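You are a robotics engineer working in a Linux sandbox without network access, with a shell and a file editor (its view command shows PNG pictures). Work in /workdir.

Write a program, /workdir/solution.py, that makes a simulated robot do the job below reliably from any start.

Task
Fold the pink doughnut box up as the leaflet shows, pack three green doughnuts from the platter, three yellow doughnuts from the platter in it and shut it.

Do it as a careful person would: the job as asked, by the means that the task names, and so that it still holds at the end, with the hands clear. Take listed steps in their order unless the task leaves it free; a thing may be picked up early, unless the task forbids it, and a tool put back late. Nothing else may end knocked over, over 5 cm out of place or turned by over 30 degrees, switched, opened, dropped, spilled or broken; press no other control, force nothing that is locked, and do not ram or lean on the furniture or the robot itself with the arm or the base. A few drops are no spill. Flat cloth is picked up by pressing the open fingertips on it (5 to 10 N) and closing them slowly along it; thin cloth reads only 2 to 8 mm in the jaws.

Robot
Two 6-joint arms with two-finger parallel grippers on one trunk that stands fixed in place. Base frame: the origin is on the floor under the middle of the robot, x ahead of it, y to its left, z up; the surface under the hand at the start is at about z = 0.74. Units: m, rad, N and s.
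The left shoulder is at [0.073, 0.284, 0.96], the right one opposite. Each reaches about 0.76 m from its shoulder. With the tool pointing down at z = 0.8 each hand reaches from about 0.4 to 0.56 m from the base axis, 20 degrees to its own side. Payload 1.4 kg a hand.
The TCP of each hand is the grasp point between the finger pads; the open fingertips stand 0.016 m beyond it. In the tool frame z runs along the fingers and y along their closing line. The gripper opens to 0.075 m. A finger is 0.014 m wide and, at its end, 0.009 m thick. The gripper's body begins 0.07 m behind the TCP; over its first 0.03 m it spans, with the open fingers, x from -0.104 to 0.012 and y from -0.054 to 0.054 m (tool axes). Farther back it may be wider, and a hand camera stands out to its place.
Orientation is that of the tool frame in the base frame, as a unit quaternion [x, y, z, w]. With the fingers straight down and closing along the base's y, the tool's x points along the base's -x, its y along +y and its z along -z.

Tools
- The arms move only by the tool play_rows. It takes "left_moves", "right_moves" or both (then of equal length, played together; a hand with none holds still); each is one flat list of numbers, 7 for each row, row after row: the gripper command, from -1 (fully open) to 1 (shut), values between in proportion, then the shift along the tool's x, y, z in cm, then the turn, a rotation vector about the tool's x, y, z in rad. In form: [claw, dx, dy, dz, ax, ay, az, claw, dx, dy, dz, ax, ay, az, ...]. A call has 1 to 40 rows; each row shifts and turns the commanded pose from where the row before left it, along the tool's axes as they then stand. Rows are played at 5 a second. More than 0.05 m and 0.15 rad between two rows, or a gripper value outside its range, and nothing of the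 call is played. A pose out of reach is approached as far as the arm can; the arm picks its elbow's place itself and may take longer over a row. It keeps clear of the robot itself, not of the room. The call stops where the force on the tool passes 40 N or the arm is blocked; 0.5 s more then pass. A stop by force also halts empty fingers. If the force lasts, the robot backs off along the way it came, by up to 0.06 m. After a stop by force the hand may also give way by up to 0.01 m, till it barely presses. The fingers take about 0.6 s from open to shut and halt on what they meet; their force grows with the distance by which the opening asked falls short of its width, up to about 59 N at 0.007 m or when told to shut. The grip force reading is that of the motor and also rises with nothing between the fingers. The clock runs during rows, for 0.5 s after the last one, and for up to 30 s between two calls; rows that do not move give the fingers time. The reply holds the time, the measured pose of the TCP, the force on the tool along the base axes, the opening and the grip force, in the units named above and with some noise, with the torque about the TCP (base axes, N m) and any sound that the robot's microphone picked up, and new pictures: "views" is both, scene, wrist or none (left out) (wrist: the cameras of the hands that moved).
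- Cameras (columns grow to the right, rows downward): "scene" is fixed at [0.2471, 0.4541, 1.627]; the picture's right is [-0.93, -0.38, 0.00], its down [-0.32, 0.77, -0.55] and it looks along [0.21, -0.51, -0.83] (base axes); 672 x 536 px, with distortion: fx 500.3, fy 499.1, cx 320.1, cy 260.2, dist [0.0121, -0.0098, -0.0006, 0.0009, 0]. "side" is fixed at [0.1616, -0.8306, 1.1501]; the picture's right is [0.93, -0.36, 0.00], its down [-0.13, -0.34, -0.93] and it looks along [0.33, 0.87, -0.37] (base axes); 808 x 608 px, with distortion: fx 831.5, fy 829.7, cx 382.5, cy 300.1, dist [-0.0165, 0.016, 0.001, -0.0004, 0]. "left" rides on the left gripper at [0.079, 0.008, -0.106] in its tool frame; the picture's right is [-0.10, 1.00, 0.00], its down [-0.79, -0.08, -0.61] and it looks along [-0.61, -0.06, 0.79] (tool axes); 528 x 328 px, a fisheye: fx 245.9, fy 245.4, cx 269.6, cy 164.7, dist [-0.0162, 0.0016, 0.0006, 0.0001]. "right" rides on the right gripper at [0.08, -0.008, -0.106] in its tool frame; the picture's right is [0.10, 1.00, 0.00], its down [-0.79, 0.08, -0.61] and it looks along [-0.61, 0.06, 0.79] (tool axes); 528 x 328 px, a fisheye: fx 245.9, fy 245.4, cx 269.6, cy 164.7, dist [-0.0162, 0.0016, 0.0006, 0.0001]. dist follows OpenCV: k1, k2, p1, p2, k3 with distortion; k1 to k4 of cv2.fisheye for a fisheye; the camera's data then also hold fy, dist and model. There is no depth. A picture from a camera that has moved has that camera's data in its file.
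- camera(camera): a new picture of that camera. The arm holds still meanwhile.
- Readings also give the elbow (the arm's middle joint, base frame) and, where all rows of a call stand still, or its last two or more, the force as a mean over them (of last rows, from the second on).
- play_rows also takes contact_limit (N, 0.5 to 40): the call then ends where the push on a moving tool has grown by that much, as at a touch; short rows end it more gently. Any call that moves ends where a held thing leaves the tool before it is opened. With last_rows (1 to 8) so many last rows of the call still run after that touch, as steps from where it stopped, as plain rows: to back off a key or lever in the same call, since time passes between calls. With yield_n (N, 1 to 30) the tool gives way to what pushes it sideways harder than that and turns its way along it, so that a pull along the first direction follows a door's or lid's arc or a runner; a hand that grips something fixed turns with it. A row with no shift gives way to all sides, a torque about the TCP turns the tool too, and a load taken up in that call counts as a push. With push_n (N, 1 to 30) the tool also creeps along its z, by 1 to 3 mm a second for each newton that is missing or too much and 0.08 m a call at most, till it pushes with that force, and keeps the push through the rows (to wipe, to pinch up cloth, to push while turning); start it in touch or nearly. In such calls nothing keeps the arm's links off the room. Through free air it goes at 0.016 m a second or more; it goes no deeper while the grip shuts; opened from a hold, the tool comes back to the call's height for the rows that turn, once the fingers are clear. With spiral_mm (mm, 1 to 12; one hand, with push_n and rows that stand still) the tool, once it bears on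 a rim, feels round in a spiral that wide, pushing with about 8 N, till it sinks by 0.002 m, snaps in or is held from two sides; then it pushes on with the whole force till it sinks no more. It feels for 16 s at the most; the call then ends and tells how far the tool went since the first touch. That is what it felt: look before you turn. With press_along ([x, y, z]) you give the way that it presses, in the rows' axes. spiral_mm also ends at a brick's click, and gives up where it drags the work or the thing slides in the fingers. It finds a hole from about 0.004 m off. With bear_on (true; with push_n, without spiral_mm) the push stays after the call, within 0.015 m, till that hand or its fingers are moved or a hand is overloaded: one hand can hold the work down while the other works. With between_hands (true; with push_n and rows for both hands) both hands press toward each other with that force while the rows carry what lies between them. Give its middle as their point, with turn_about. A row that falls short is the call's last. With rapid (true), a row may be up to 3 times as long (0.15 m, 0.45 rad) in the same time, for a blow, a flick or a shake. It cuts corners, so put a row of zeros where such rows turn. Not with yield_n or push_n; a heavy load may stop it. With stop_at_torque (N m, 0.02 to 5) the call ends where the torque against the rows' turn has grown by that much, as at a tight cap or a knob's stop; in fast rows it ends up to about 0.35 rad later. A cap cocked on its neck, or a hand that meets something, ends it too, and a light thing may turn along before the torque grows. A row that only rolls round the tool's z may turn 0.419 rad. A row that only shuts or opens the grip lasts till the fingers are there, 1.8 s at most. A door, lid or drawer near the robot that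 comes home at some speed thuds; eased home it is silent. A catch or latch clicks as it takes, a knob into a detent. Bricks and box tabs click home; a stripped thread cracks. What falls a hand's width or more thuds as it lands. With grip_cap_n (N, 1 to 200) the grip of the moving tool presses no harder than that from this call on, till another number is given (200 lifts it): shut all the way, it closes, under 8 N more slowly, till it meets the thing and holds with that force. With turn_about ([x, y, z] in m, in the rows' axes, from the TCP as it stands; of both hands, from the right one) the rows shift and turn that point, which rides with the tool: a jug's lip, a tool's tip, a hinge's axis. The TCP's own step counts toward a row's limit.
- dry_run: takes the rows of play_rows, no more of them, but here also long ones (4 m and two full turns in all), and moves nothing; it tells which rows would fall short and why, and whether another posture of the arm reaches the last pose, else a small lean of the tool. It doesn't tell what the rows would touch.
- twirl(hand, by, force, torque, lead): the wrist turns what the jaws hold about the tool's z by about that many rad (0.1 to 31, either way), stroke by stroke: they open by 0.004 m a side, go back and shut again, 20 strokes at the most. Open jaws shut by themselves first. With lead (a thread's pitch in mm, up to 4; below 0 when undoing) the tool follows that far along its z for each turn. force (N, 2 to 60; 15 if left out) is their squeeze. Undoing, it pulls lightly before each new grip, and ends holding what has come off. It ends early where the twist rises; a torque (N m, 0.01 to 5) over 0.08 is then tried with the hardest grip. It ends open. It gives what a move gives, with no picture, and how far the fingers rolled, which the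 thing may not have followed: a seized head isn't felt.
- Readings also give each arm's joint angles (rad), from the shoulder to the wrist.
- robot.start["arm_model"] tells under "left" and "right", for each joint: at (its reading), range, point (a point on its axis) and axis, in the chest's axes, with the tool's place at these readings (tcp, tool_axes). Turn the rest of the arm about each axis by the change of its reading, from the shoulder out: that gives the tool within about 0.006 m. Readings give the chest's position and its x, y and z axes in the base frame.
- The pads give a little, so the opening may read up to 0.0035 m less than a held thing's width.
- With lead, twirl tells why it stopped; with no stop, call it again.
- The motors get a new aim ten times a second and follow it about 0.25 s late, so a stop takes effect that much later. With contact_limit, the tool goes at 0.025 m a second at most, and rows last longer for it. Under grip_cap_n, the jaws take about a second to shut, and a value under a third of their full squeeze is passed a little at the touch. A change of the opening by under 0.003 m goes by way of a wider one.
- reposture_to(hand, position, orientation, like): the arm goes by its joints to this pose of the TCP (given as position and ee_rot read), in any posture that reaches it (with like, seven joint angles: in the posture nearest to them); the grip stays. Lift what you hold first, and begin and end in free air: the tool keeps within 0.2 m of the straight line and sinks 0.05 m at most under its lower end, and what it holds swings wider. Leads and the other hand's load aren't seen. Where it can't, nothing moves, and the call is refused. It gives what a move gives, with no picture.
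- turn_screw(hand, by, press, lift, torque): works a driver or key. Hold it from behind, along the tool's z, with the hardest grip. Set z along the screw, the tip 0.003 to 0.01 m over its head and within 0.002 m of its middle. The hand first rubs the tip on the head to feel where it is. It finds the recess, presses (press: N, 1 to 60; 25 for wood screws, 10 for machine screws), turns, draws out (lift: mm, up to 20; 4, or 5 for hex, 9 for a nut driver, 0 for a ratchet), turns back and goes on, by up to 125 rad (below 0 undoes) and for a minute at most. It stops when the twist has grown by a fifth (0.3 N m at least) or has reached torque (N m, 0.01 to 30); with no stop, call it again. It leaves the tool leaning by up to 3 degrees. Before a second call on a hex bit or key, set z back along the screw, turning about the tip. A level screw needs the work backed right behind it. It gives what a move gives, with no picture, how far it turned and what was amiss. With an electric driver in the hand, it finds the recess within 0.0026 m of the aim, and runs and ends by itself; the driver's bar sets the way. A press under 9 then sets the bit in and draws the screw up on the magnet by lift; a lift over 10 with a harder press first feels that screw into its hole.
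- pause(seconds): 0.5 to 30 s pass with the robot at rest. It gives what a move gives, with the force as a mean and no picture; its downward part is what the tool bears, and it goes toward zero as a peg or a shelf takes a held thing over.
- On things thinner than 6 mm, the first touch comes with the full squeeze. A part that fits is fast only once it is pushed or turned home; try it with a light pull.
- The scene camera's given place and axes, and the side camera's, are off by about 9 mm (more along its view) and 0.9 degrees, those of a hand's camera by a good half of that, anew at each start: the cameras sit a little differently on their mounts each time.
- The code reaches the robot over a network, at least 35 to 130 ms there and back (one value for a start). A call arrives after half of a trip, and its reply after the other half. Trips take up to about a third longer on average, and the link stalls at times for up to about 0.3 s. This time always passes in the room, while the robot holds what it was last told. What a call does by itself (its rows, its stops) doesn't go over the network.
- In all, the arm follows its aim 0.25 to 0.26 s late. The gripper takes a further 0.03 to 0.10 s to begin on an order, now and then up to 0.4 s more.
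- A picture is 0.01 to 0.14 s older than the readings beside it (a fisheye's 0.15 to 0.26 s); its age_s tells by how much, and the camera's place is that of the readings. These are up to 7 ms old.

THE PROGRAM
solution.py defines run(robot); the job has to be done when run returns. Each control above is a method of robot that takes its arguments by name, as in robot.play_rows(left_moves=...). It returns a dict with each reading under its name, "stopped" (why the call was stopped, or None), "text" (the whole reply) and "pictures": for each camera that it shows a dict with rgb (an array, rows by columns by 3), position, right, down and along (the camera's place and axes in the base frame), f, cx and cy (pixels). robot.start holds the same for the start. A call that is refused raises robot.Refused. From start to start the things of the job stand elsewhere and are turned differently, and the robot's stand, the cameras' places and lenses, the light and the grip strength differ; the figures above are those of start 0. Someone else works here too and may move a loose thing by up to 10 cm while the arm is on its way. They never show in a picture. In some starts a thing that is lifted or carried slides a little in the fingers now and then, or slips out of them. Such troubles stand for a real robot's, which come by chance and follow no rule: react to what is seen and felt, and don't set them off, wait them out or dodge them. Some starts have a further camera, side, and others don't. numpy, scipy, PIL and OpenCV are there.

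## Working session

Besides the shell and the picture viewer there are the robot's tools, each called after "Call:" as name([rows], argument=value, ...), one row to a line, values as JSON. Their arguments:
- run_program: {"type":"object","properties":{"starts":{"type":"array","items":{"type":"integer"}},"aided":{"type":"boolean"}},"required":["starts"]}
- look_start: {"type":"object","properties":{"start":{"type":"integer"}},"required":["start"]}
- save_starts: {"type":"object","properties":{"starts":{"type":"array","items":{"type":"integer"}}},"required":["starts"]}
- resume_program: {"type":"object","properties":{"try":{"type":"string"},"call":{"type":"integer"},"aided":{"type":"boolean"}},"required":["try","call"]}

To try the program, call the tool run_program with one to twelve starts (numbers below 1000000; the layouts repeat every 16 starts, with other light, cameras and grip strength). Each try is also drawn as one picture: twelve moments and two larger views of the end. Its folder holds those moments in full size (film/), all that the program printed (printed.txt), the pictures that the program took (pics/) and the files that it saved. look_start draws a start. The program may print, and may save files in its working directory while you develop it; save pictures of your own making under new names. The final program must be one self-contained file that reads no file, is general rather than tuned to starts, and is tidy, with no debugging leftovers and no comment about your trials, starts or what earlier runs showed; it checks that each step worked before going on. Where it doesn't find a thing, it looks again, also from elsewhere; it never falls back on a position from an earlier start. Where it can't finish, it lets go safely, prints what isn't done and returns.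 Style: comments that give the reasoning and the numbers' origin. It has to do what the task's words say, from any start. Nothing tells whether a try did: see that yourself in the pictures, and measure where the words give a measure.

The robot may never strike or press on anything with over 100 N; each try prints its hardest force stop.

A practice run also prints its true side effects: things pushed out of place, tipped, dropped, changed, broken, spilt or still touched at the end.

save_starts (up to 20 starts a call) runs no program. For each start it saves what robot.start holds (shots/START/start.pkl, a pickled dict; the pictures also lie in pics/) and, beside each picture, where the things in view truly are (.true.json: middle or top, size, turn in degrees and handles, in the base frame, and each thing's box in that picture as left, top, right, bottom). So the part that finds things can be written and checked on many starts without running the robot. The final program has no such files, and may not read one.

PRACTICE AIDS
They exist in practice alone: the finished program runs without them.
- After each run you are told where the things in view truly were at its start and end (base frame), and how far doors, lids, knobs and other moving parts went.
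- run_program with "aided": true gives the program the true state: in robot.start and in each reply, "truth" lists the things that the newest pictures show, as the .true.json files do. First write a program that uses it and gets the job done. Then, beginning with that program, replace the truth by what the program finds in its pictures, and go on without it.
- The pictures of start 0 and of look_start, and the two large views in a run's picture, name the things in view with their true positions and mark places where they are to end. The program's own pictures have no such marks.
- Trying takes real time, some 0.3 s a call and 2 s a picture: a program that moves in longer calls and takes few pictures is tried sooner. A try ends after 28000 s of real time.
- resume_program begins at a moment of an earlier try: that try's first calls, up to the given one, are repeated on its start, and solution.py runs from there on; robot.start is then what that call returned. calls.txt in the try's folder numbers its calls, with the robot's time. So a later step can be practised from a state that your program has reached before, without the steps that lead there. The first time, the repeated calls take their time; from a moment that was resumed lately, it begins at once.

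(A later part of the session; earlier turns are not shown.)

Call:
resume_program(try="064_start14", call=120, aided=true)

```text
start 14: the program ran to its end; ended at 438 s after 23 calls; force stops 1, the hardest at 40 N; side effects: none; picture: runs/066_start14/film.png
truly, at the start (base frame, m): pink doughnut box middle [0.449, 0.243, 0.741], turned -5.0 degrees; green doughnut middle [0.445, -0.131, 0.755], turned -69.0 degrees; pink doughnut box inside top [0.449, 0.245, 0.743], turned -5.0 degrees; green doughnut middle [0.385, -0.039, 0.755], turned 78.0 degrees; green doughnut middle [0.537, -0.07, 0.755], turned 2.0 degrees; yellow doughnut middle [0.522, -0.147, 0.755], turned 73.0 degrees; yellow doughnut middle [0.369, -0.115, 0.755], turned 149.0 degrees; yellow doughnut middle [0.461, -0.055, 0.755], turned -140.0 degrees; pink doughnut box left front ear middle [0.307, 0.148, 0.741], turned to -0.0 degrees (shut 90.0, open 0.0); pink doughnut box left side middle [0.316, 0.255, 0.741], turned to 0.0 degrees (shut 90.0, open 0.0); pink doughnut box front wall middle [0.44, 0.138, 0.741], turned to -0.0 degrees (shut 90.0, open 0.0); pink doughnut box wall top middle [0.437, 0.11, 0.741], turned to -0.0 degrees (shut 90.0, open 0.0); pink doughnut box inner wall middle [0.435, 0.083, 0.741], turned to -0.0 degrees (shut 90.0, open 0.0); platter middle [0.453, -0.093, 0.746], turned -102.0 degrees; pink doughnut box left back ear middle [0.326, 0.361, 0.741], turned to 0.0 degrees (shut 90.0, open 0.0); pink doughnut box back wall middle [0.459, 0.349, 0.741], turned to -0.0 degrees (shut 90.0, open 0.0)
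truly, at the end (base frame, m): pink doughnut box middle [0.361, 0.203, 0.741], turned 1.0 degrees; green doughnut middle [0.445, -0.131, 0.755], turned -69.0 degrees; pink doughnut box inside top [0.361, 0.205, 0.743], turned 1.0 degrees; green doughnut middle [0.385, -0.039, 0.755], turned 78.0 degrees; green doughnut middle [0.537, -0.07, 0.755], turned 2.0 degrees; yellow doughnut middle [0.522, -0.147, 0.755], turned 73.0 degrees; yellow doughnut middle [0.369, -0.115, 0.755], turned 149.0 degrees; yellow doughnut middle [0.461, -0.055, 0.755], turned -140.0 degrees; pink doughnut box wall top middle [0.363, 0.124, 0.791], turned to 82.4 degrees (shut 90.0, open 0.0); pink doughnut box inner wall middle [0.363, 0.128, 0.767], turned to 96.7 degrees (shut 90.0, open 0.0); pink doughnut box front wall middle [0.363, 0.121, 0.766], turned to 89.5 degrees (shut 90.0, open 0.0); pink doughnut box left front ear middle [0.283, 0.123, 0.766], turned to 89.6 degrees (shut 90.0, open 0.0); pink doughnut box right front ear middle [0.442, 0.126, 0.766], turned to 89.6 degrees (shut 90.0, open 0.0); pink doughnut box back wall middle [0.359, 0.309, 0.742], turned to 0.0 degrees (shut 90.0, open 0.0); pink doughnut box left side middle [0.252, 0.201, 0.766], turned to 89.9 degrees (shut 90.0, open 0.0); pink doughnut box right side middle [0.47, 0.205, 0.766], turned to 90.1 degrees (shut 90.0, open 0.0)
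truly, parts that move: pink doughnut box left front ear turns from 90 (shut) to 0 (open) degrees: -0 at the start, -0 to 101.6 on the way, 89.6 at the end; pink doughnut box left side turns from 90 (shut) to 0 (open) degrees: 0 at the start, 0 to 90.2 on the way, 89.9 at the end; pink doughnut box front wall turns from 90 (shut) to 0 (open) degrees: -0 at the start, -0 to 91.8 on the way, 89.5 at the end; pink doughnut box wall top turns from 90 (shut) to 0 (open) degrees: -0 at the start, -0 to 97.8 on the way, 82.4 at the end; pink doughnut box inner wall turns from 90 (shut) to 0 (open) degrees: -0 at the start, -0 to 109.9 on the way, 96.7 at the end; pink doughnut box left back ear turns from 90 (shut) to 0 (open) degrees: 0 at the start, -15.1 to 0 on the way, -15.1 at the end; pink doughnut box back wall turns from 90 (shut) to 0 (open) degrees: -0 at the start, -0.5 to 4.8 on the way, 0 at the end; pink doughnut box right side turns from 90 (shut) to 0 (open) degrees: 88.6 at the start, 88.6 to 90.1 on the way, 90.1 at the end
state ([0.363, 0.199, 0.742], 1.0, 0) {'fw': 24, 'fs': 89, 'ffe': 81, 'fbe': -20, 'ns': 88, 'nfe': 79, 'nbe': -15}
roll (-1, -10) 0.000 0.48
  look 0.80 [-4,4] 1 
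129 rise r[2,-111,86] e[2,9,0] r[2,0,0] F[0,-2,3] R6 w59.4 g0 box[-1,3,1]y0t0 iw=6 wt=7 fw=91 ffe=90 nfe=91 ns=82
130 o1 r[2,-82,69] e[2,5,-7] r[0,0,0] F[0,-4,6] R5 w59.4 g0 box[-1,3,1]y0t0 wt=43 iw=13 nfe=102 ffe=106
131 o2 r[3,-76,47] e[2,-3,-11] r[-1,-1,-1] F[1,1,8] R7 w60.1 g1 box[-1,3,1]y0t0 wt=74 iw=21 nfe=97 ffe=97 ns=87
132 o3 r[3,-88,23] e[2,-17,-18] r[-4,0,-2] F[1,3,7] R7 w60.1 g2 box[-1,3,1]y0t0 fw=89 wt=98 iw=44 nfe=90 ffe=90 ns=90
133 d0 r[0,-85,12] e[-1,-22,-23] r[-5,0,-1] F[1,3,9] R7 w50.4 g1 box[-1,2,1]y0t0 iw=62
  TXT 134 stopped in row 2 (left hand): the force on the tool passed its limit at 40 N (the readings are from after the stop); the commanded pose is now the measured one
134 d1 r[1,-74,11] e[0,0,0] r[0,0,0] F[0,0,0] R2 w44.8 g2 box[-1,-7,1]y0t0 iw=47 fw=87 wt=88
135 g r[-2,-86,19] e[-2,-8,-6] r[-2,0,0] F[0,-3,-2] R3 w12.7 g24 box[-1,-8,8]y-1t5 fw=90 iw=105 wt=70 bw=5
136 g r[0,-84,8] e[0,-6,-2] r[-1,0,0] F[0,-2,20] R20 w10.5 g15 box[-1,-4,1]y-1t0 iw=109 wt=69 bw=0
137 g r[-1,-75,23] e[-1,4,-2] r[0,0,0] F[0,-1,-2] R4 w9.3 g10 box[-3,8,2]y0t0
  TXT 138 heard: click, click
138 g r[0,-76,8] e[0,2,-2] r[1,-1,0] F[1,-1,19] R19 w9.1 g12 box[-3,6,2]y0t0 iw=96 wt=84
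139 g r[-2,-78,21] e[-2,1,-4] r[0,0,0] F[0,-1,-3] R6 w8.9 g32 box[-5,4,2]y0t0
140 g r[-2,-79,20] e[-2,1,10] r[1,0,0] F[0,-2,23] R24 w8.9 g32 box[-5,4,2]y0t0
142 end r[-20,-77,109] e[-3,-11,-3] r[-3,0,0] F[0,-1,-2] R2 w60.4 g0 box[-3,7,1]y0t0
saved 143
```

```bash
cd /workdir; ls; ls exp src dev; wc -l src/*.py exp/common.py dev/dbg.py
```

```text
__pycache__
build.sh
dev
exp
pics
runs
shots
solution.py
src
start0
view
dev:
__pycache__
cal.pkl
calp.pkl
cam.py
dbg.py
f2.txt
feas.py
feas2.py
fing.py
fit0.py
fit1.py
fit2.py
fit3.py
har.py
ld.py
lib.py
m.py
mock.py
mock2.py
mont.py
orth2.py
ortho.py
pin.py
t1.py
t2.py
z.py

exp:
cal.py
common.py
e1.py
e10.py
e2.py
e3.py
e4.py
e5.py
e6.py
e7.py
e8.py
e9.py
old_common.py
x.py

src:
a_geom.py
b_box.py
c_view.py
d_arm.py
e_rig.py
f_fold.py
   77 src/a_geom.py
   98 src/b_box.py
  197 src/c_view.py
  152 src/d_arm.py
  128 src/e_rig.py
   32 src/f_fold.py
  244 exp/common.py
   48 dev/dbg.py
  976 total
```

```bash
cd /workdir; cat exp/common.py; cat dev/dbg.py; cat build.sh
```

```text
def start_no(): return int(os.getcwd().split('start')[-1])
def look(g,arm,free={},quiet=False):
    v=g.view(arm);t=truth(g);b0=g.box.copy()
    for n in b0.angle:
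        if n in t: b0.angle[n]=t[n]
    b,sh,d=track([v],b0,free,(20,12,7,4,3))
    if sh<0.3 or not quiet: print('  look',f'{sh:.2f}',mm(apply(inv(g.box.T),b.T[:3,3])[:2]),f'{np.degrees(b.place[2]-g.box.place[2]):.0f}',' '.join(f'{ini(n)}={b.angle[n]:.0f}+-{d[n]:.0f}({t.get(n)})' for n in free))
    if sh>0.45: g.box=b
    if 'box' in t:
        tp=np.r_[t['box'][0][:2],np.radians(t['box'][1])]
        if not hasattr(g,'bias'): g.bias=g.box.place-tp
        if np.linalg.norm(b0.place[:2]-tp[:2]-g.bias[:2])>0.07: raise Failed('box ran away')
        if np.linalg.norm((g.box.place-tp-g.bias)[:2])>0.008 or abs((g.box.place-tp-g.bias)[2])>0.04: print('  OFF TRUTH',mm(g.box.place-tp-g.bias));g.box.place=tp+g.bias
    for n in b0.angle:
        if n in t: g.box.angle[n]=t[n]
def best(arm,options,make):
    out=[]
    for o in options:
        q=None;m=0;marg=9
        for st in make(*o):
            q,e=arm.solve(st.T,q,st.wrench);m=max(m,e);c=q+arm.torques(q,st.wrench)/STIFFNESS;marg=min(marg,(c-arm.range[:,0]).min(),(arm.range[:,1]-c).min())
        out.append((m*100-min(marg,0.25),o,m,marg))
    out.sort(key=lambda x:x[0]);return out[0]
def goto(g,arm,T,width=None,top=0.11,**k):
    g.resync(arm)
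    if width is not None: arm.asked=width
    A=arm.pose(arm.aim);top=g.box.z+top;qs=[]
    far=np.linalg.norm(A[:2,3]-T[:2,3])>0.03 or np.linalg.norm(rotvec(A[:3,:3].T@T[:3,:3]))>0.5
    if far and A[2,3]<top-0.01: B=A.copy();B[2,3]=top;qs.append(arm.solve(B,arm.aim)[0])
    q=arm.solve(T)[0]
    if far and T[2,3]<top-0.01: B=T.copy();B[2,3]=top;qs.append(arm.solve(B,q)[0])
    return g.swing(arm,*qs,q,**k)
def note(arm): return f' [w{arm.width*1e3:.0f} g{arm.squeeze:.0f} F{arm.force()[2]:.0f}]'
def tip(arm): return apply(arm.pose(),(0,0,0.015))
def sn(a): return np.sin(np.radians(a))
def cs(a): return np.cos(np.radians(a))
def slide(g,arm,xy,F=6):
    def mk(yaw):
        R=hand_down(np.degrees(g.box.place[2])+yaw);p=apply(g.box.T,(0,0,CARD));d=np.r_[np.array(xy)-g.box.place[:2],0];pull=unit(d)*0.35*(F+0.6)
        return [Step(placed(p+0.07*UP,R),0.06),Step(placed(p+0.008*UP,R)),Step(placed(p,R),None,-F*UP,p),Step(placed(p,R),None,pull-F*UP,p),Step(placed(p+d,R),None,pull-F*UP,p+d),Step(placed(p+d,R),None,-F*UP,p+d),Step(placed(p+d+0.004*UP,R)),Step(placed(p+d+0.07*UP,R))]
    S=mk(*best(arm,[(0,),(90,),(-90,)],mk)[1])
    goto(g,arm,S[0].T,0.06,rest=0);g.move(arm,S[1:],pace=0.012,rest=2,picture=True);g.box.place[:2]=xy;look(g,arm)
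def CR(box,name,al,sd):
    if name!='inner wall': return Crease(box,name,al,sd)
    c=Crease(box,'wall top',al,sd);c.length=0.052;return c
def ang(g,name): return g.box.angle[name]+(g.box.angle['wall top'] if name=='inner wall' else 0)
def pinch_steps(c,th0,top,d0,N=18,pitch=9,M=0.4,push=3,L=None,over=0,a0=-2.5):
    L=L or c.length;hc=L*sn(th0);Lc=L*cs(th0)
    def S(d,a,w,F,ask,at,push=0,z=0):
        p=c.point(-d,CARD/2+z+max(0,0.007*sn(a)));T=c.by_inner(p,a,w)
        T=turn_about(p,T[:3,1],np.radians(pitch))@T;T[2,3]+=0.007*abs(sn(pitch))
        return Step(T,ask,-F*c.up-push*c.out,p+at*c.out)
    w0=min(OPEN,d0+Lc+over+0.008);w=d0+Lc-0.002
    pre=[S(d0,a0,w0,0,w0,0,z=0.06),S(d0,a0,w0,0,w0,0,z=0.008),S(d0,a0,w0,3,w0,w0/2),S(d0,a0,w0,8,w0,w0/2)]
    grab=[S(d0,a0,w0,F,w0,w0/2) for F in((N+8)/2,N-2,N)]+[S(w-Lc,a0,w,N,0,0.4*w)]
    roll=[]
    for t in np.arange(th0+4,top+1,4):
        w-=0.0005;ez=L*sn(t)-CARD;D=np.hypot(w,hc);d=np.sqrt(D*D-ez*ez)-L*cs(t);a=np.degrees(np.arcsin(ez/D)-np.arctan2(hc,w))
        F=N*np.interp(t,(24,44),(1,0.85))
        roll.append(S(d,a,w,F,0,-0.004-min(1,(t-th0)/15)*M/F*np.interp(t,(24,44),(1,0.6)),push*cs(a)**4*np.interp(t,(24,44),(1,0))))
    wo=min(OPEN,w+0.02)
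    off=[S(d,a,wo,4,wo,0),S(d,a*0.7,wo,0,wo,0,z=0.02),S(d+0.02,0,wo,0,wo,0,z=0.07)]
    return pre,grab,roll,off
def pinch(g,arm,name,top=44,along=0,peek=False,th0=None,caps=(11,18),**k):
    th0=max(0,ang(g,name)) if th0 is None else th0;d0=min(0.021,0.069-k.get('over',0)-(k.get('L') or CR(g.box,name,0,1).length)*cs(th0))
    sc,o,m,marg=best(arm,[(along*sd,sd) for sd in(1,-1)],lambda al,sd:(lambda P:[P[0][-1],P[2][-1]])(pinch_steps(CR(g.box,name,al,sd),th0,top,d0,**k)))
    if m>0.01: raise Failed(f'pinch {name} out of reach {m}')
    goto(g,arm,pinch_steps(CR(g.box,name,*o),th0,top,d0,**k)[0][0].T,OPEN,rest=2,picture=True);look(g,arm,quiet=True)
    c=CR(g.box,name,*o);pre,grab,roll,off=pinch_steps(c,th0,top,d0,**k)
    ok=g.move(arm,pre[:2],rest=0) and g.move(arm,pre[2:],pace=0.005,rest=0)
    e=tip(arm)-apply(pre[-1].T,(0,0,0.015));c.origin+=e-(e@c.out)*c.out
    pre,grab,roll,off=pinch_steps(c,th0,top,d0-e@c.out,**k);s=f'pinch {ini(name)} {o[1]} m{marg:.1f} e{e@c.out*1e3:.0f}'
    ok=ok and g.move(arm,grab,rest=2,grip_cap_n=caps[0]);s+=note(arm)
    ok=ok and g.move(arm,roll[:1],rest=0) and g.move(arm,roll[1:],rest=8,grip_cap_n=caps[1],picture=peek);s+=note(arm)
    if peek: log(g,'top',arm)
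    g.move(arm,off,rest=2,picture=True,grip_cap_n=200);look(g,arm,{name:10},quiet=True);print(s,'' if ok else 'STOP','=>',ang(g,name))
def wof(th,a,so): return (CARD+so*cs(th-a))/sn(th-a)
def thof(w,a,so): return a+np.degrees(np.arctan2(so,w)+np.arcsin(min(1,CARD/np.hypot(w,so))))
def kept(top): return 0.645*(top-14.5)
def twist_steps(box,name,side,top,F=8,reach=0.038,depth=0.023,inside=0.055,lean=80,off=np.eye(4)):
    p=PANELS[name];th0=max(-8,box.angle[name]);b=box.copy();sx=np.sign(p.hinge[0]);sy=p.out[1]
    def S(th,s,ask,F=0,up=0,inside=inside):
        b.angle[name]=th;b.angle[p.parent]=s;fr=b.frames()[name]
        at=apply(fr,(sx*(0.155-depth+up),sy*(0.079+reach),CARD/2));z=-sx*fr[:3,0];y=side*fr[:3,2]
        return Step(placed(at,np.array([np.cross(y,z),y,z]).T)@off,ask,-F*UP,apply(b.T,(sx*0.106,sy*(0.079-inside),0)))
    s0=box.angle[p.parent];s1=lean
    pre=[S(th0,s0,0.035,up=depth+0.035),S(th0,s0,0.035)]
    go=[S(th0,s1,0,F/2),S(th0,s1,0,F)]+[S(t,s1,0,F) for t in np.linspace(th0,top,24)[1:]]
    t1=0.66*(top-14.5)+2;off=[S(t1+(top-t1)*f,s1,0,F*(0.3+0.5*f),inside=inside*f*f) for f in np.linspace(1,0,10)[1:]]+[S(t1,s0,0),S(t1,s0,0.025),S(t1,s0,0.025,up=depth+0.04)]
    return pre,go,off
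def twist(g,arm,name,top=138,hold=3,peek=False,**k):
    for lean in(79,82,85) if 'far' in name else (83,):
        k['lean']=lean;sc,o,m,marg=best(arm,[(1,),(-1,)],lambda sd:(lambda P:[P[0][-1],P[1][6],P[1][12],P[1][18],P[1][-1]])(twist_steps(g.box,name,sd,top,**k)))
        if marg>0.06: break
    if m>0.005: raise Failed(f'twist {name} out of reach {m}')
    pre,go,off=twist_steps(g.box,name,*o,top,**k);goto(g,arm,pre[0].T,pre[0].width,rest=2,picture=True);look(g,arm,quiet=True)
    pre,go,off=twist_steps(g.box,name,*o,top,**k);ok=g.move(arm,pre+[Step(pre[-1].T,0)],pace=0.012,rest=3)
    e=(inv(pre[-1].T)@arm.pose())[:3,3];e[1]=0;pre,go,off=twist_steps(g.box,name,*o,top,off=pose(e*[0,0,1]),**k)
    ok=ok and g.move(arm,go,rest=hold*5,picture=peek);s=f'twist {ini(name)} {o[0]} l{lean} m{marg:.1f} e{mm(e)}'+note(arm)
    if peek and 'box' in truth(g): t=truth(g);s+=f" top{t.get(name)} y{t['box'][1]-np.degrees(g.box.place[2]):.0f}"
    g.move(arm,off,rest=2,picture=True);g.box.angle[name]=kept(top);p0=g.box.place.copy();look(g,arm,{name:10},quiet=True);print(s,'' if ok else 'STOP','=>',g.box.angle[name],'moved',mm(g.box.place-p0))
def crease(g,arm,name,top,**k):
    for i in range(7):
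        if g.box.angle[name]<15: pinch(g,arm,name)
        else:
            fold(g,arm,name,top,**k)
            if g.box.angle[name]>50: return
    raise Failed(name)

def pitched(T,p,pitch): return turn_about(p,T[:3,1],np.radians(pitch))@T
def coarse(steps):
    last=None
    for st in steps:
        if last is not None and abs(st.width-last)<0.0032 and st.width>0: st.width=last
        last=st.width
    return steps
def carry(g,arm,name,place,along=0):
    place=np.array(place,float);p0=g.box.place.copy();b=g.box.copy();th=b.angle[name]
    if np.linalg.norm(place[:2]-p0[:2])<0.008 and abs(place[2]-p0[2])<0.05: return
    def mk(sd):
        def S(t,ask,up=0,out=0):
            b.place=p0+t*(place-p0);c=Crease(b,name,along,sd);return Step(placed(c.point(out,c.length-0.022+up),c.hand(0)),ask)
        o=0.04*cs(th)
        return [S(0,0.04,0.06,o),S(0,0.04,0,o),S(0,0,0,o),S(0,0,0,o/2),S(0,0)]+[S(t,0,0.002) for t in np.linspace(0,1,5)]+[S(1,0),S(1,0.04,0,o/2),S(1,0.04,0,o),S(1,0.04,0.06,o)]
    sc,o,m,marg=best(arm,[(1,),(-1,)],lambda sd:mk(sd)[1::4])
    if m>0.005: raise Failed(f'carry out of reach {m}')
    S=mk(*o);goto(g,arm,S[0].T,0.04,rest=0);ok=g.move(arm,S[1:],pace=0.012,rest=2,picture=True);g.box.place=place;look(g,arm,quiet=True)
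    print('carry',mm(g.box.place-place),'' if ok else 'STOP')
def full(g,tag,*arms):
    keep=g.reply;t=list(keep.get('truth',[]))
    for cam in ('left','right')[tag!='end':]:
        if cam not in (keep.get('pictures') or {}): t+=g.robot.camera(camera=cam).get('truth',[])
    g.reply=dict(keep,truth=t);log(g,tag,*arms);g.reply=keep
def shifted(st,d):
    T=st.T.copy();T[:3,3]+=d;n=Step(T,st.width);n.wrench=st.wrench;return n
def fold_steps(c,th0,top,drag=np.zeros(3),rest=np.zeros(3),F=3.5,M=0.28):
    L=c.length;a=-3 if th0<30 else 0
    so=min(0.018,L*sn(th0)-(0 if th0<22 else 0.004))
    def S(th,a,w,F,ask,up=0,out=0,M=M):
        return Step(c.by_outer(c.turned(th,L,-CARD/2)+up*c.up+out*c.out,a,w,so),ask,-F*c.up,c.point(-M/max(F,1),0))
    w=min(0.062,wof(th0,a,so));wo=min(OPEN,w+0.016)
    pre=[S(th0,a,wo,0,wo,0.06,0.008),S(th0,a,wo,0,wo,0.004,0.008),S(th0,a,wo,F if th0<22 else 0,wo,0,0.008,M=0)]
    go=[]
    for x in np.linspace(w,CARD,max(1,int((w-CARD)/0.0033))+1):
        th=thof(x,a,so);go.append(S(th,a,x,F,max(0,x-min(0.007,0.55/np.hypot(x,so)/8400))))
    go[-1].width=0
    go+=[shifted(S(t,t-90,CARD,F,0,M=M+0.005*max(0,t-138)),drag*np.interp(t,(96,top-8),(0,1))) for t in np.linspace(90,top,2+int((top-90)/5))[1:]]
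    t1=kept(top)+2
    off=[shifted(S(t,t-90,CARD,F/2,0,M=0.1),rest+(drag-rest)*np.interp(t,(96,top-8),(0,1))) for t in np.linspace(top,max(t1,88),2+int((top-88)/6))[1:]]
    off+=[shifted(x,rest) for x in(S(t1,0,0.03,0,0.03,0.002,0.013),S(t1,0,0.03,0,0.03,0.07,0.013))]
    return pre,go,off
def fold(g,arm,name,top,along=0,hold=8,peek=False,to=None,**k):
    th0=ang(g,name);rest=np.zeros(3) if to is None else np.r_[np.array(to)-g.box.place[:2],0]
    for dx in np.arange(0,0.2,0.01):
        drag=np.array([-dx,0,0]);sc,o,m,marg=best(arm,[(along,sd) for sd in(1,-1)],lambda al,sd:(lambda P:[P[0][-1],P[1][-6],P[1][-3],P[1][-1]])(fold_steps(CR(g.box,name,al,sd),th0,top,drag,**k)))
        if m<0.001 and marg>0.05: break
    else: raise Failed(f'fold {name} out of reach {m}')
    pre,go,off=fold_steps(CR(g.box,name,*o),th0,top,drag,rest,**k)
    goto(g,arm,pre[0].T,pre[0].width,rest=1)
    ok=g.move(arm,pre[1:],pace=0.012,rest=0) and g.move(arm,go,rest=hold*5,picture=peek);s=f'fold {ini(name)} {o[1]} m{marg:.1f} d{dx*1e3:.0f} {th0:.0f}>{top}'+note(arm)
    if peek: log(g,'top',arm)
    g.move(arm,off,rest=2,picture=True);g.box.angle[name]=kept(top);g.box.place[:2]+=rest[:2];look(g,arm,{name:10},quiet=True);print(s,'' if ok else 'STOP','=>',ang(g,name))
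def pin(g,arm,xy,F=18,push=(0,0,0),lean=15,yaw=0):
    def mk(yaw):
        R=hand_down(np.degrees(g.box.place[2])+yaw,lean,np.degrees(g.box.place[2])-90);p=apply(g.box.T,(*xy,CARD+0.001+0.009*sn(lean)))
        return [Step(placed(p+0.09*UP,R),0),Step(placed(p+0.006*UP,R)),Step(placed(p,R),None,-6*UP,p),Step(placed(p,R),None,(4-F)*UP,p),Step(placed(p,R),None,-F*UP+g.box.T[:3,:3]@push,p)]
    S=mk(yaw);goto(g,arm,S[0].T,0,rest=0);g.move(arm,S[1:],pace=0.012,rest=0)
    return [S[2],S[1],S[0]]
def tilt_steps(box,ear,wall,side,top,F=7,depth=0.021,reach=0.034,M=0.47,to=None):
    p=PANELS[ear];sx=np.sign(p.hinge[0]);sy=p.out[1];c=Crease(box,wall);R=Crease(box,wall,0,side).hand(0)
    at=apply(box.T,(sx*(0.109-reach),sy*0.079,0.0475-depth));foot=c.point(0,-CARD/2)
    def S(t,ask,F=0,M=0,up=0):
        under=at-UP*(at[2]-foot[2])
        return Step(turn_about(foot,c.axis,-np.radians(t))@placed(at+up*UP,R),ask,-F*UP,under+c.out*M/max(F,1))
    pre=[S(0,0.04,up=depth+0.04),S(0,0.04),S(0,0)]
    go=[S(t,0,F,M*min(1,t/14.5)) for t in np.linspace(0,top,2+int(top/4))]
    t1=kept(top);off=[S(t,0,F/2,M*np.interp(t,(t1,top),(0.1,0.6))) for t in np.linspace(top,0,8)[1:]]
    away=np.eye(4) if to is None else on_table(*to,box.z)@inv(box.T);sd=Crease(box,p.parent);upright=turn_about(sd.origin,sd.axis,np.radians(9))
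    off+=[Step(away@S(0,0,up=0.002).T),Step(away@upright@S(0,0).T,0,-4*UP,apply(away,at)),Step(away@upright@S(0,0).T,0,-4*UP,apply(away,at)),Step(away@upright@S(0,0).T,0.025),Step(away@S(0,0,up=depth+0.04).T,0.025)]
    return pre,go,off
def tilt(g,arm,ear,wall,top=55,hold=3,**k):
    sc,o,m,marg=best(arm,[(1,),(-1,)],lambda sd:(lambda P:[P[0][-1],P[1][7],P[1][-1]])(tilt_steps(g.box,ear,wall,sd,top,**k)))
    if m>0.005: raise Failed(f'tilt out of reach {m}')
    mk=lambda:tilt_steps(g.box,ear,wall,*o,top,**k)
    goto(g,arm,mk()[0][0].T,0.04,rest=2,picture=True);look(g,arm,quiet=True);pre,go,off=mk()
    ok=g.move(arm,pre,pace=0.012,rest=3) and g.move(arm,go,rest=hold*5,picture=True);log(g,f'tilt {o} m{marg:.1f}',arm)
    g.move(arm,off,rest=2,picture=True);g.box.angle[wall]=kept(top);g.box.place=np.array(k.get('to',g.box.place),float);p0=g.box.place.copy();look(g,arm,{wall:10});print('=>',g.box.angle[wall],mm(g.box.place-p0))
def roll_steps(c,f0,pitch=0,M=0.4):
    W=0.06
    def S(p,a,w,ask,H=0,V=0,back=0):
        T=placed(p,c.hand(a),(0,-c.side*(w/2+0.0045),0.0115))
        return Step(pitched(T,p,pitch)@pose((0,0,-back)),ask,-H*c.out-V*c.up,p)
    def wall(f,w,H=0,gap=0,back=0):
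        a=np.interp(f,(45,85),(-22,-10));edge=c.turned(f,0.101,-CARD/2);return S(edge+(0.005+gap-0.009*sn(22+a))*c.out-0.007*c.up,a,w,w,H,0.3*H,back)
    pre=[wall(f0,0,gap=0.012,back=0.06),wall(f0,0,gap=0.012)]
    rise=[wall(f,0 if f<72 else W,np.interp(f,(f0,60,90),(0,4,4.2))) for f in np.linspace(f0,90,12)]
    over=[]
    for t in np.linspace(0,91,14):
        p=c.point(np.interp(t,(60,90),(-0.002,0.003)),0.049)+0.045*(-sn(t)*c.out+cs(t)*c.up)+0.0062*(cs(t)*c.out+sn(t)*c.up);phi=t+np.interp(t,(0,60,75),(8,8,18));F=M/0.045*np.interp(t,(0,25,70,90),(0.5,1,1.05,1.1))
        over.append(S(p,np.interp(t,(0,90),(-10,-20)),W,W,F*cs(phi),F*sn(phi)))
    def press(angles,V,r=0.039,roll=(-20,0)):
        out=[]
        for i in angles:
            p=c.point(-0.007+np.interp(i,(8,30,60,85),(0.001,0.003,0.003,0)),0.0485)+r*(-cs(i)*c.out-sn(i)*c.up)+0.0062*(-sn(i)*c.out+cs(i)*c.up);a=np.interp(i,(8,55),roll)
            w=(0.0085+r*cs(i)+0.0062*sn(i))/cs(a)-0.0045+np.interp(i,(8,25),(0.004,-0.0005))
            out.append(S(p,a,w,w,np.interp(i,(8,30,60),(-3,-2,3)),np.interp(i,(8,20,40,85),V)))
        return coarse(out)+[S(p,0,0.01,0,2,V[-1])],p
    down,p=press(np.linspace(8,66,9),(11,12,9,3));down=down[:-1]
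    def G(w,V=0,z=0.012): return Step(pitched(c.by_outer(c.point(0.0005,z),0,w),c.point(0,z),pitch),w,-2*c.out-V*c.up,c.point(0,0.03))
    again=[x for w in(0.009,0.008,0.0065) for x in([G(0.024,z=0.012),G(0.024,z=0.023),G(w,z=0.023)],[G(w,10,0.023),G(w,16,0.016),G(w,18,0.008)])]
    return pre,rise,over,down,again,[S(p,0,0.01,0),S(p-0.008*c.out,0,0.026,0.06),S(p-0.008*c.out,0,0.026,0.06,back=0.1)]
def roll(g,along=0.0,**k):
    arm=g.right;f0=g.box.angle['front wall']
    sc,o,m,marg=best(arm,[(sd,p) for sd in(1,-1) for p in(0,10,-10)],lambda sd,p:(lambda P:[P[0][-1],P[1][-1],P[2][7],P[2][-1],P[3][5],P[3][-1]])(roll_steps(Crease(g.box,'front wall',along,sd),f0,p,**k)))
    print('roll',o,f'{m:.3f} {marg:.2f}')
    mk=lambda:roll_steps(Crease(g.box,'front wall',along,o[0]),f0,o[1],**k)
    free=pin(g,g.left,(0,0.05),push=(0,-3,0),lean=35,yaw=-90)
    goto(g,arm,mk()[0][0].T,0,top=0.14,rest=2,picture=True);look(g,arm)
    pre,rise,over,down,again,off=mk()
    for tag,S in(('rise',pre+rise),('o1',over[:7]),('o2',over[7:11]),('o3',over[11:]),('d0',down[:2]),('d1',down[2:]),*(('g',x) for x in again)):
        ok=g.move(arm,S,pace=0.012,rest=1 if tag!='g' else 5,picture=True);full(g,tag,arm)
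    g.move(arm,off,rest=2,picture=True);full(g,'end',arm);g.move(g.left,free)
def drive(robot,stages,state=None):
    if state is None: g=Rig(Spy(robot));g.calibrate()
    else:
        g=restore(Rig,robot,*state)
        if not MOCK:
            for a in(g.left,g.right): a.adrift=True;g.resync(a)
            t={}
            for cam in('scene','right','left'): g.reply=g.robot.camera(camera=cam);t.update(truth(g))
            if hasattr(g,'bias'): g.box.place=np.r_[t['box'][0][:2],np.radians(t['box'][1])]+g.bias
            g.box.angle.update({n:t[n] for n in g.box.angle if n in t});print('state',t['box'],{ini(n):round(a) for n,a in g.box.angle.items() if abs(a)>2})
    g.robot.g=g;g.last=dict(g.box.angle)
    try:
        for st in stages: st(g);save(g)
    except Failed as e: print('FAILED',e)
MOCK=False
A=(0.365,0.29,0);B=(0.405,0.28,0)
def s_near(g): slide(g,g.left,B[:2]);crease(g,g.left,'near side',152,peek=True)
def s_far(g): crease(g,g.left,'far side',152,peek=True);carry(g,g.left,'far side',B)
def s_near_ear(g): twist(g,g.left,'near front ear',145,hold=4,peek=True)
def s_fear(g): carry(g,g.left,'far side',A);twist(g,g.left,'far front ear',145,hold=4,peek=True)
def s_tilt(g): carry(g,g.left,'far side',A);tilt(g,g.left,'near front ear','front wall');carry(g,g.left,'far side',(0.37,0.19,0))
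def s_carry(g): carry(g,g.left,'far side',(0.37,0.19,0))
import pickle,os,time
np.set_printoptions(precision=3,suppress=True,linewidth=170)
NAMES={'left side':'near side','right side':'far side','left front ear':'near front ear','right front ear':'far front ear','left back ear':'near back ear','right back ear':'far back ear','left lid wing':'near wing','right lid wing':'far wing'}
def ini(n): return ''.join(w[0] for w in n.split()) if n!='lid' else 'lid'
def truth(g,reply=None):
    out={}
    for t in (reply or g.reply).get('truth',[]):
        n=t['name'].replace('pink doughnut box ','');n=NAMES.get(n,n)
        if 'now' in t: out[n]=t['now']
        if n=='pink doughnut box': out['box']=(t['centre'],t['yaw'],t['tilt'])
    return out
def mm(v): return str((np.array(v)*1e3).round().astype(int).tolist()).replace(' ','')
def log(g,tag,*arms):
    o=f'{g.robot.n} {tag}';B=inv(g.box.T)
    for a in arms:
        T=B@a.pose();D=B@a.pose(a.aim);tip=apply(T,(0,0,0.015))
        o+=f" {a.hand[0]}{mm(tip)} e{mm(tip-apply(D,(0,0,0.015)))} r{mm(np.degrees(rotvec(T[:3,:3]@D[:3,:3].T))/1e3)} F{mm(B[:3,:3]@a.force()/1e3)} R{np.linalg.norm(g.reply.get(a.hand+'_contact_force',0)):.0f} w{a.width*1e3:.1f} g{a.squeeze:.0f}"
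    t=truth(g)
    if 'box' in t: o+=f" box{mm(apply(B,t['box'][0]))}y{t['box'][1]-np.degrees(g.box.place[2]):.0f}t{t['box'][2]}"
    last=g.__dict__.setdefault('last',{})
    for k,v in t.items():
        if k!='box' and abs(v-last.get(k,0))>1.5: o+=f' {ini(k)}={v:.0f}';last[k]=v
    print(o)
class Spy:
    def __init__(s,robot,n=0): s.r=robot;s.n=n;s.start=robot.start;s.Refused=robot.Refused;s.g=None
    def __getattr__(s,k):
        f=getattr(s.r,k)
        def call(**kw):
            r=f(**kw);s.n+=1
            for l in r['text'].split('\n'):
                if l and not l.startswith(('stops so','clock','left_','right_','chest','head','left joints allow','right joints allow','camera','picture','taken')): print('  TXT',s.n,l[:170])
            return r
        return call
def save(g,name=None):
    r=g.robot;g.robot=None;s=g.__dict__.pop('sightings',None);rep=g.reply;g.reply=None
    def plain(o): return {k:v for k,v in o.__dict__.items()}
    pickle.dump(dict(n=r.n,left=plain(g.left),right=plain(g.right),box=plain(g.box),park=(g.park[g.left],g.park[g.right]),rest={k:v for k,v in g.__dict__.items() if k not in('left','right','box','park','robot','reply') and isinstance(v,(int,float,str,np.ndarray,list,tuple,dict,type(None)))}),open(f'state{r.n}.pkl','wb'))
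    g.robot=r;g.reply=rep
    if s is not None: g.sightings=s
    print('saved',r.n,name or '')
def restore(cls,robot,run,n):
    d=pickle.load(open(f'/workdir/runs/{run}/state{n}.pkl','rb'));g=cls.__new__(cls);g.__dict__.update(d['rest'])
    g.robot=Spy(robot,n);g.reply=robot.start
    for h in('left','right'):
        a=Arm.__new__(Arm);a.adrift=False;a.__dict__.update(d[h]);setattr(g,h,a)
        if robot.start.get(h+'_joint angles'): a.read(robot.start)
    g.box=Box.__new__(Box);g.box.__dict__.update(d['box']);g.park={g.left:d['park'][0],g.right:d['park'][1]}
    return g
#!/bin/bash
# build.sh exp.py -> solution.py with debug helpers ; build.sh -> final
cd /workdir
if [ -n "$1" ]; then cat src/[a-y]_*.py dev/dbg.py exp/common.py $1 > solution.py; else cat src/[a-z]_*.py > solution.py; fi
python3 -m py_compile solution.py
```

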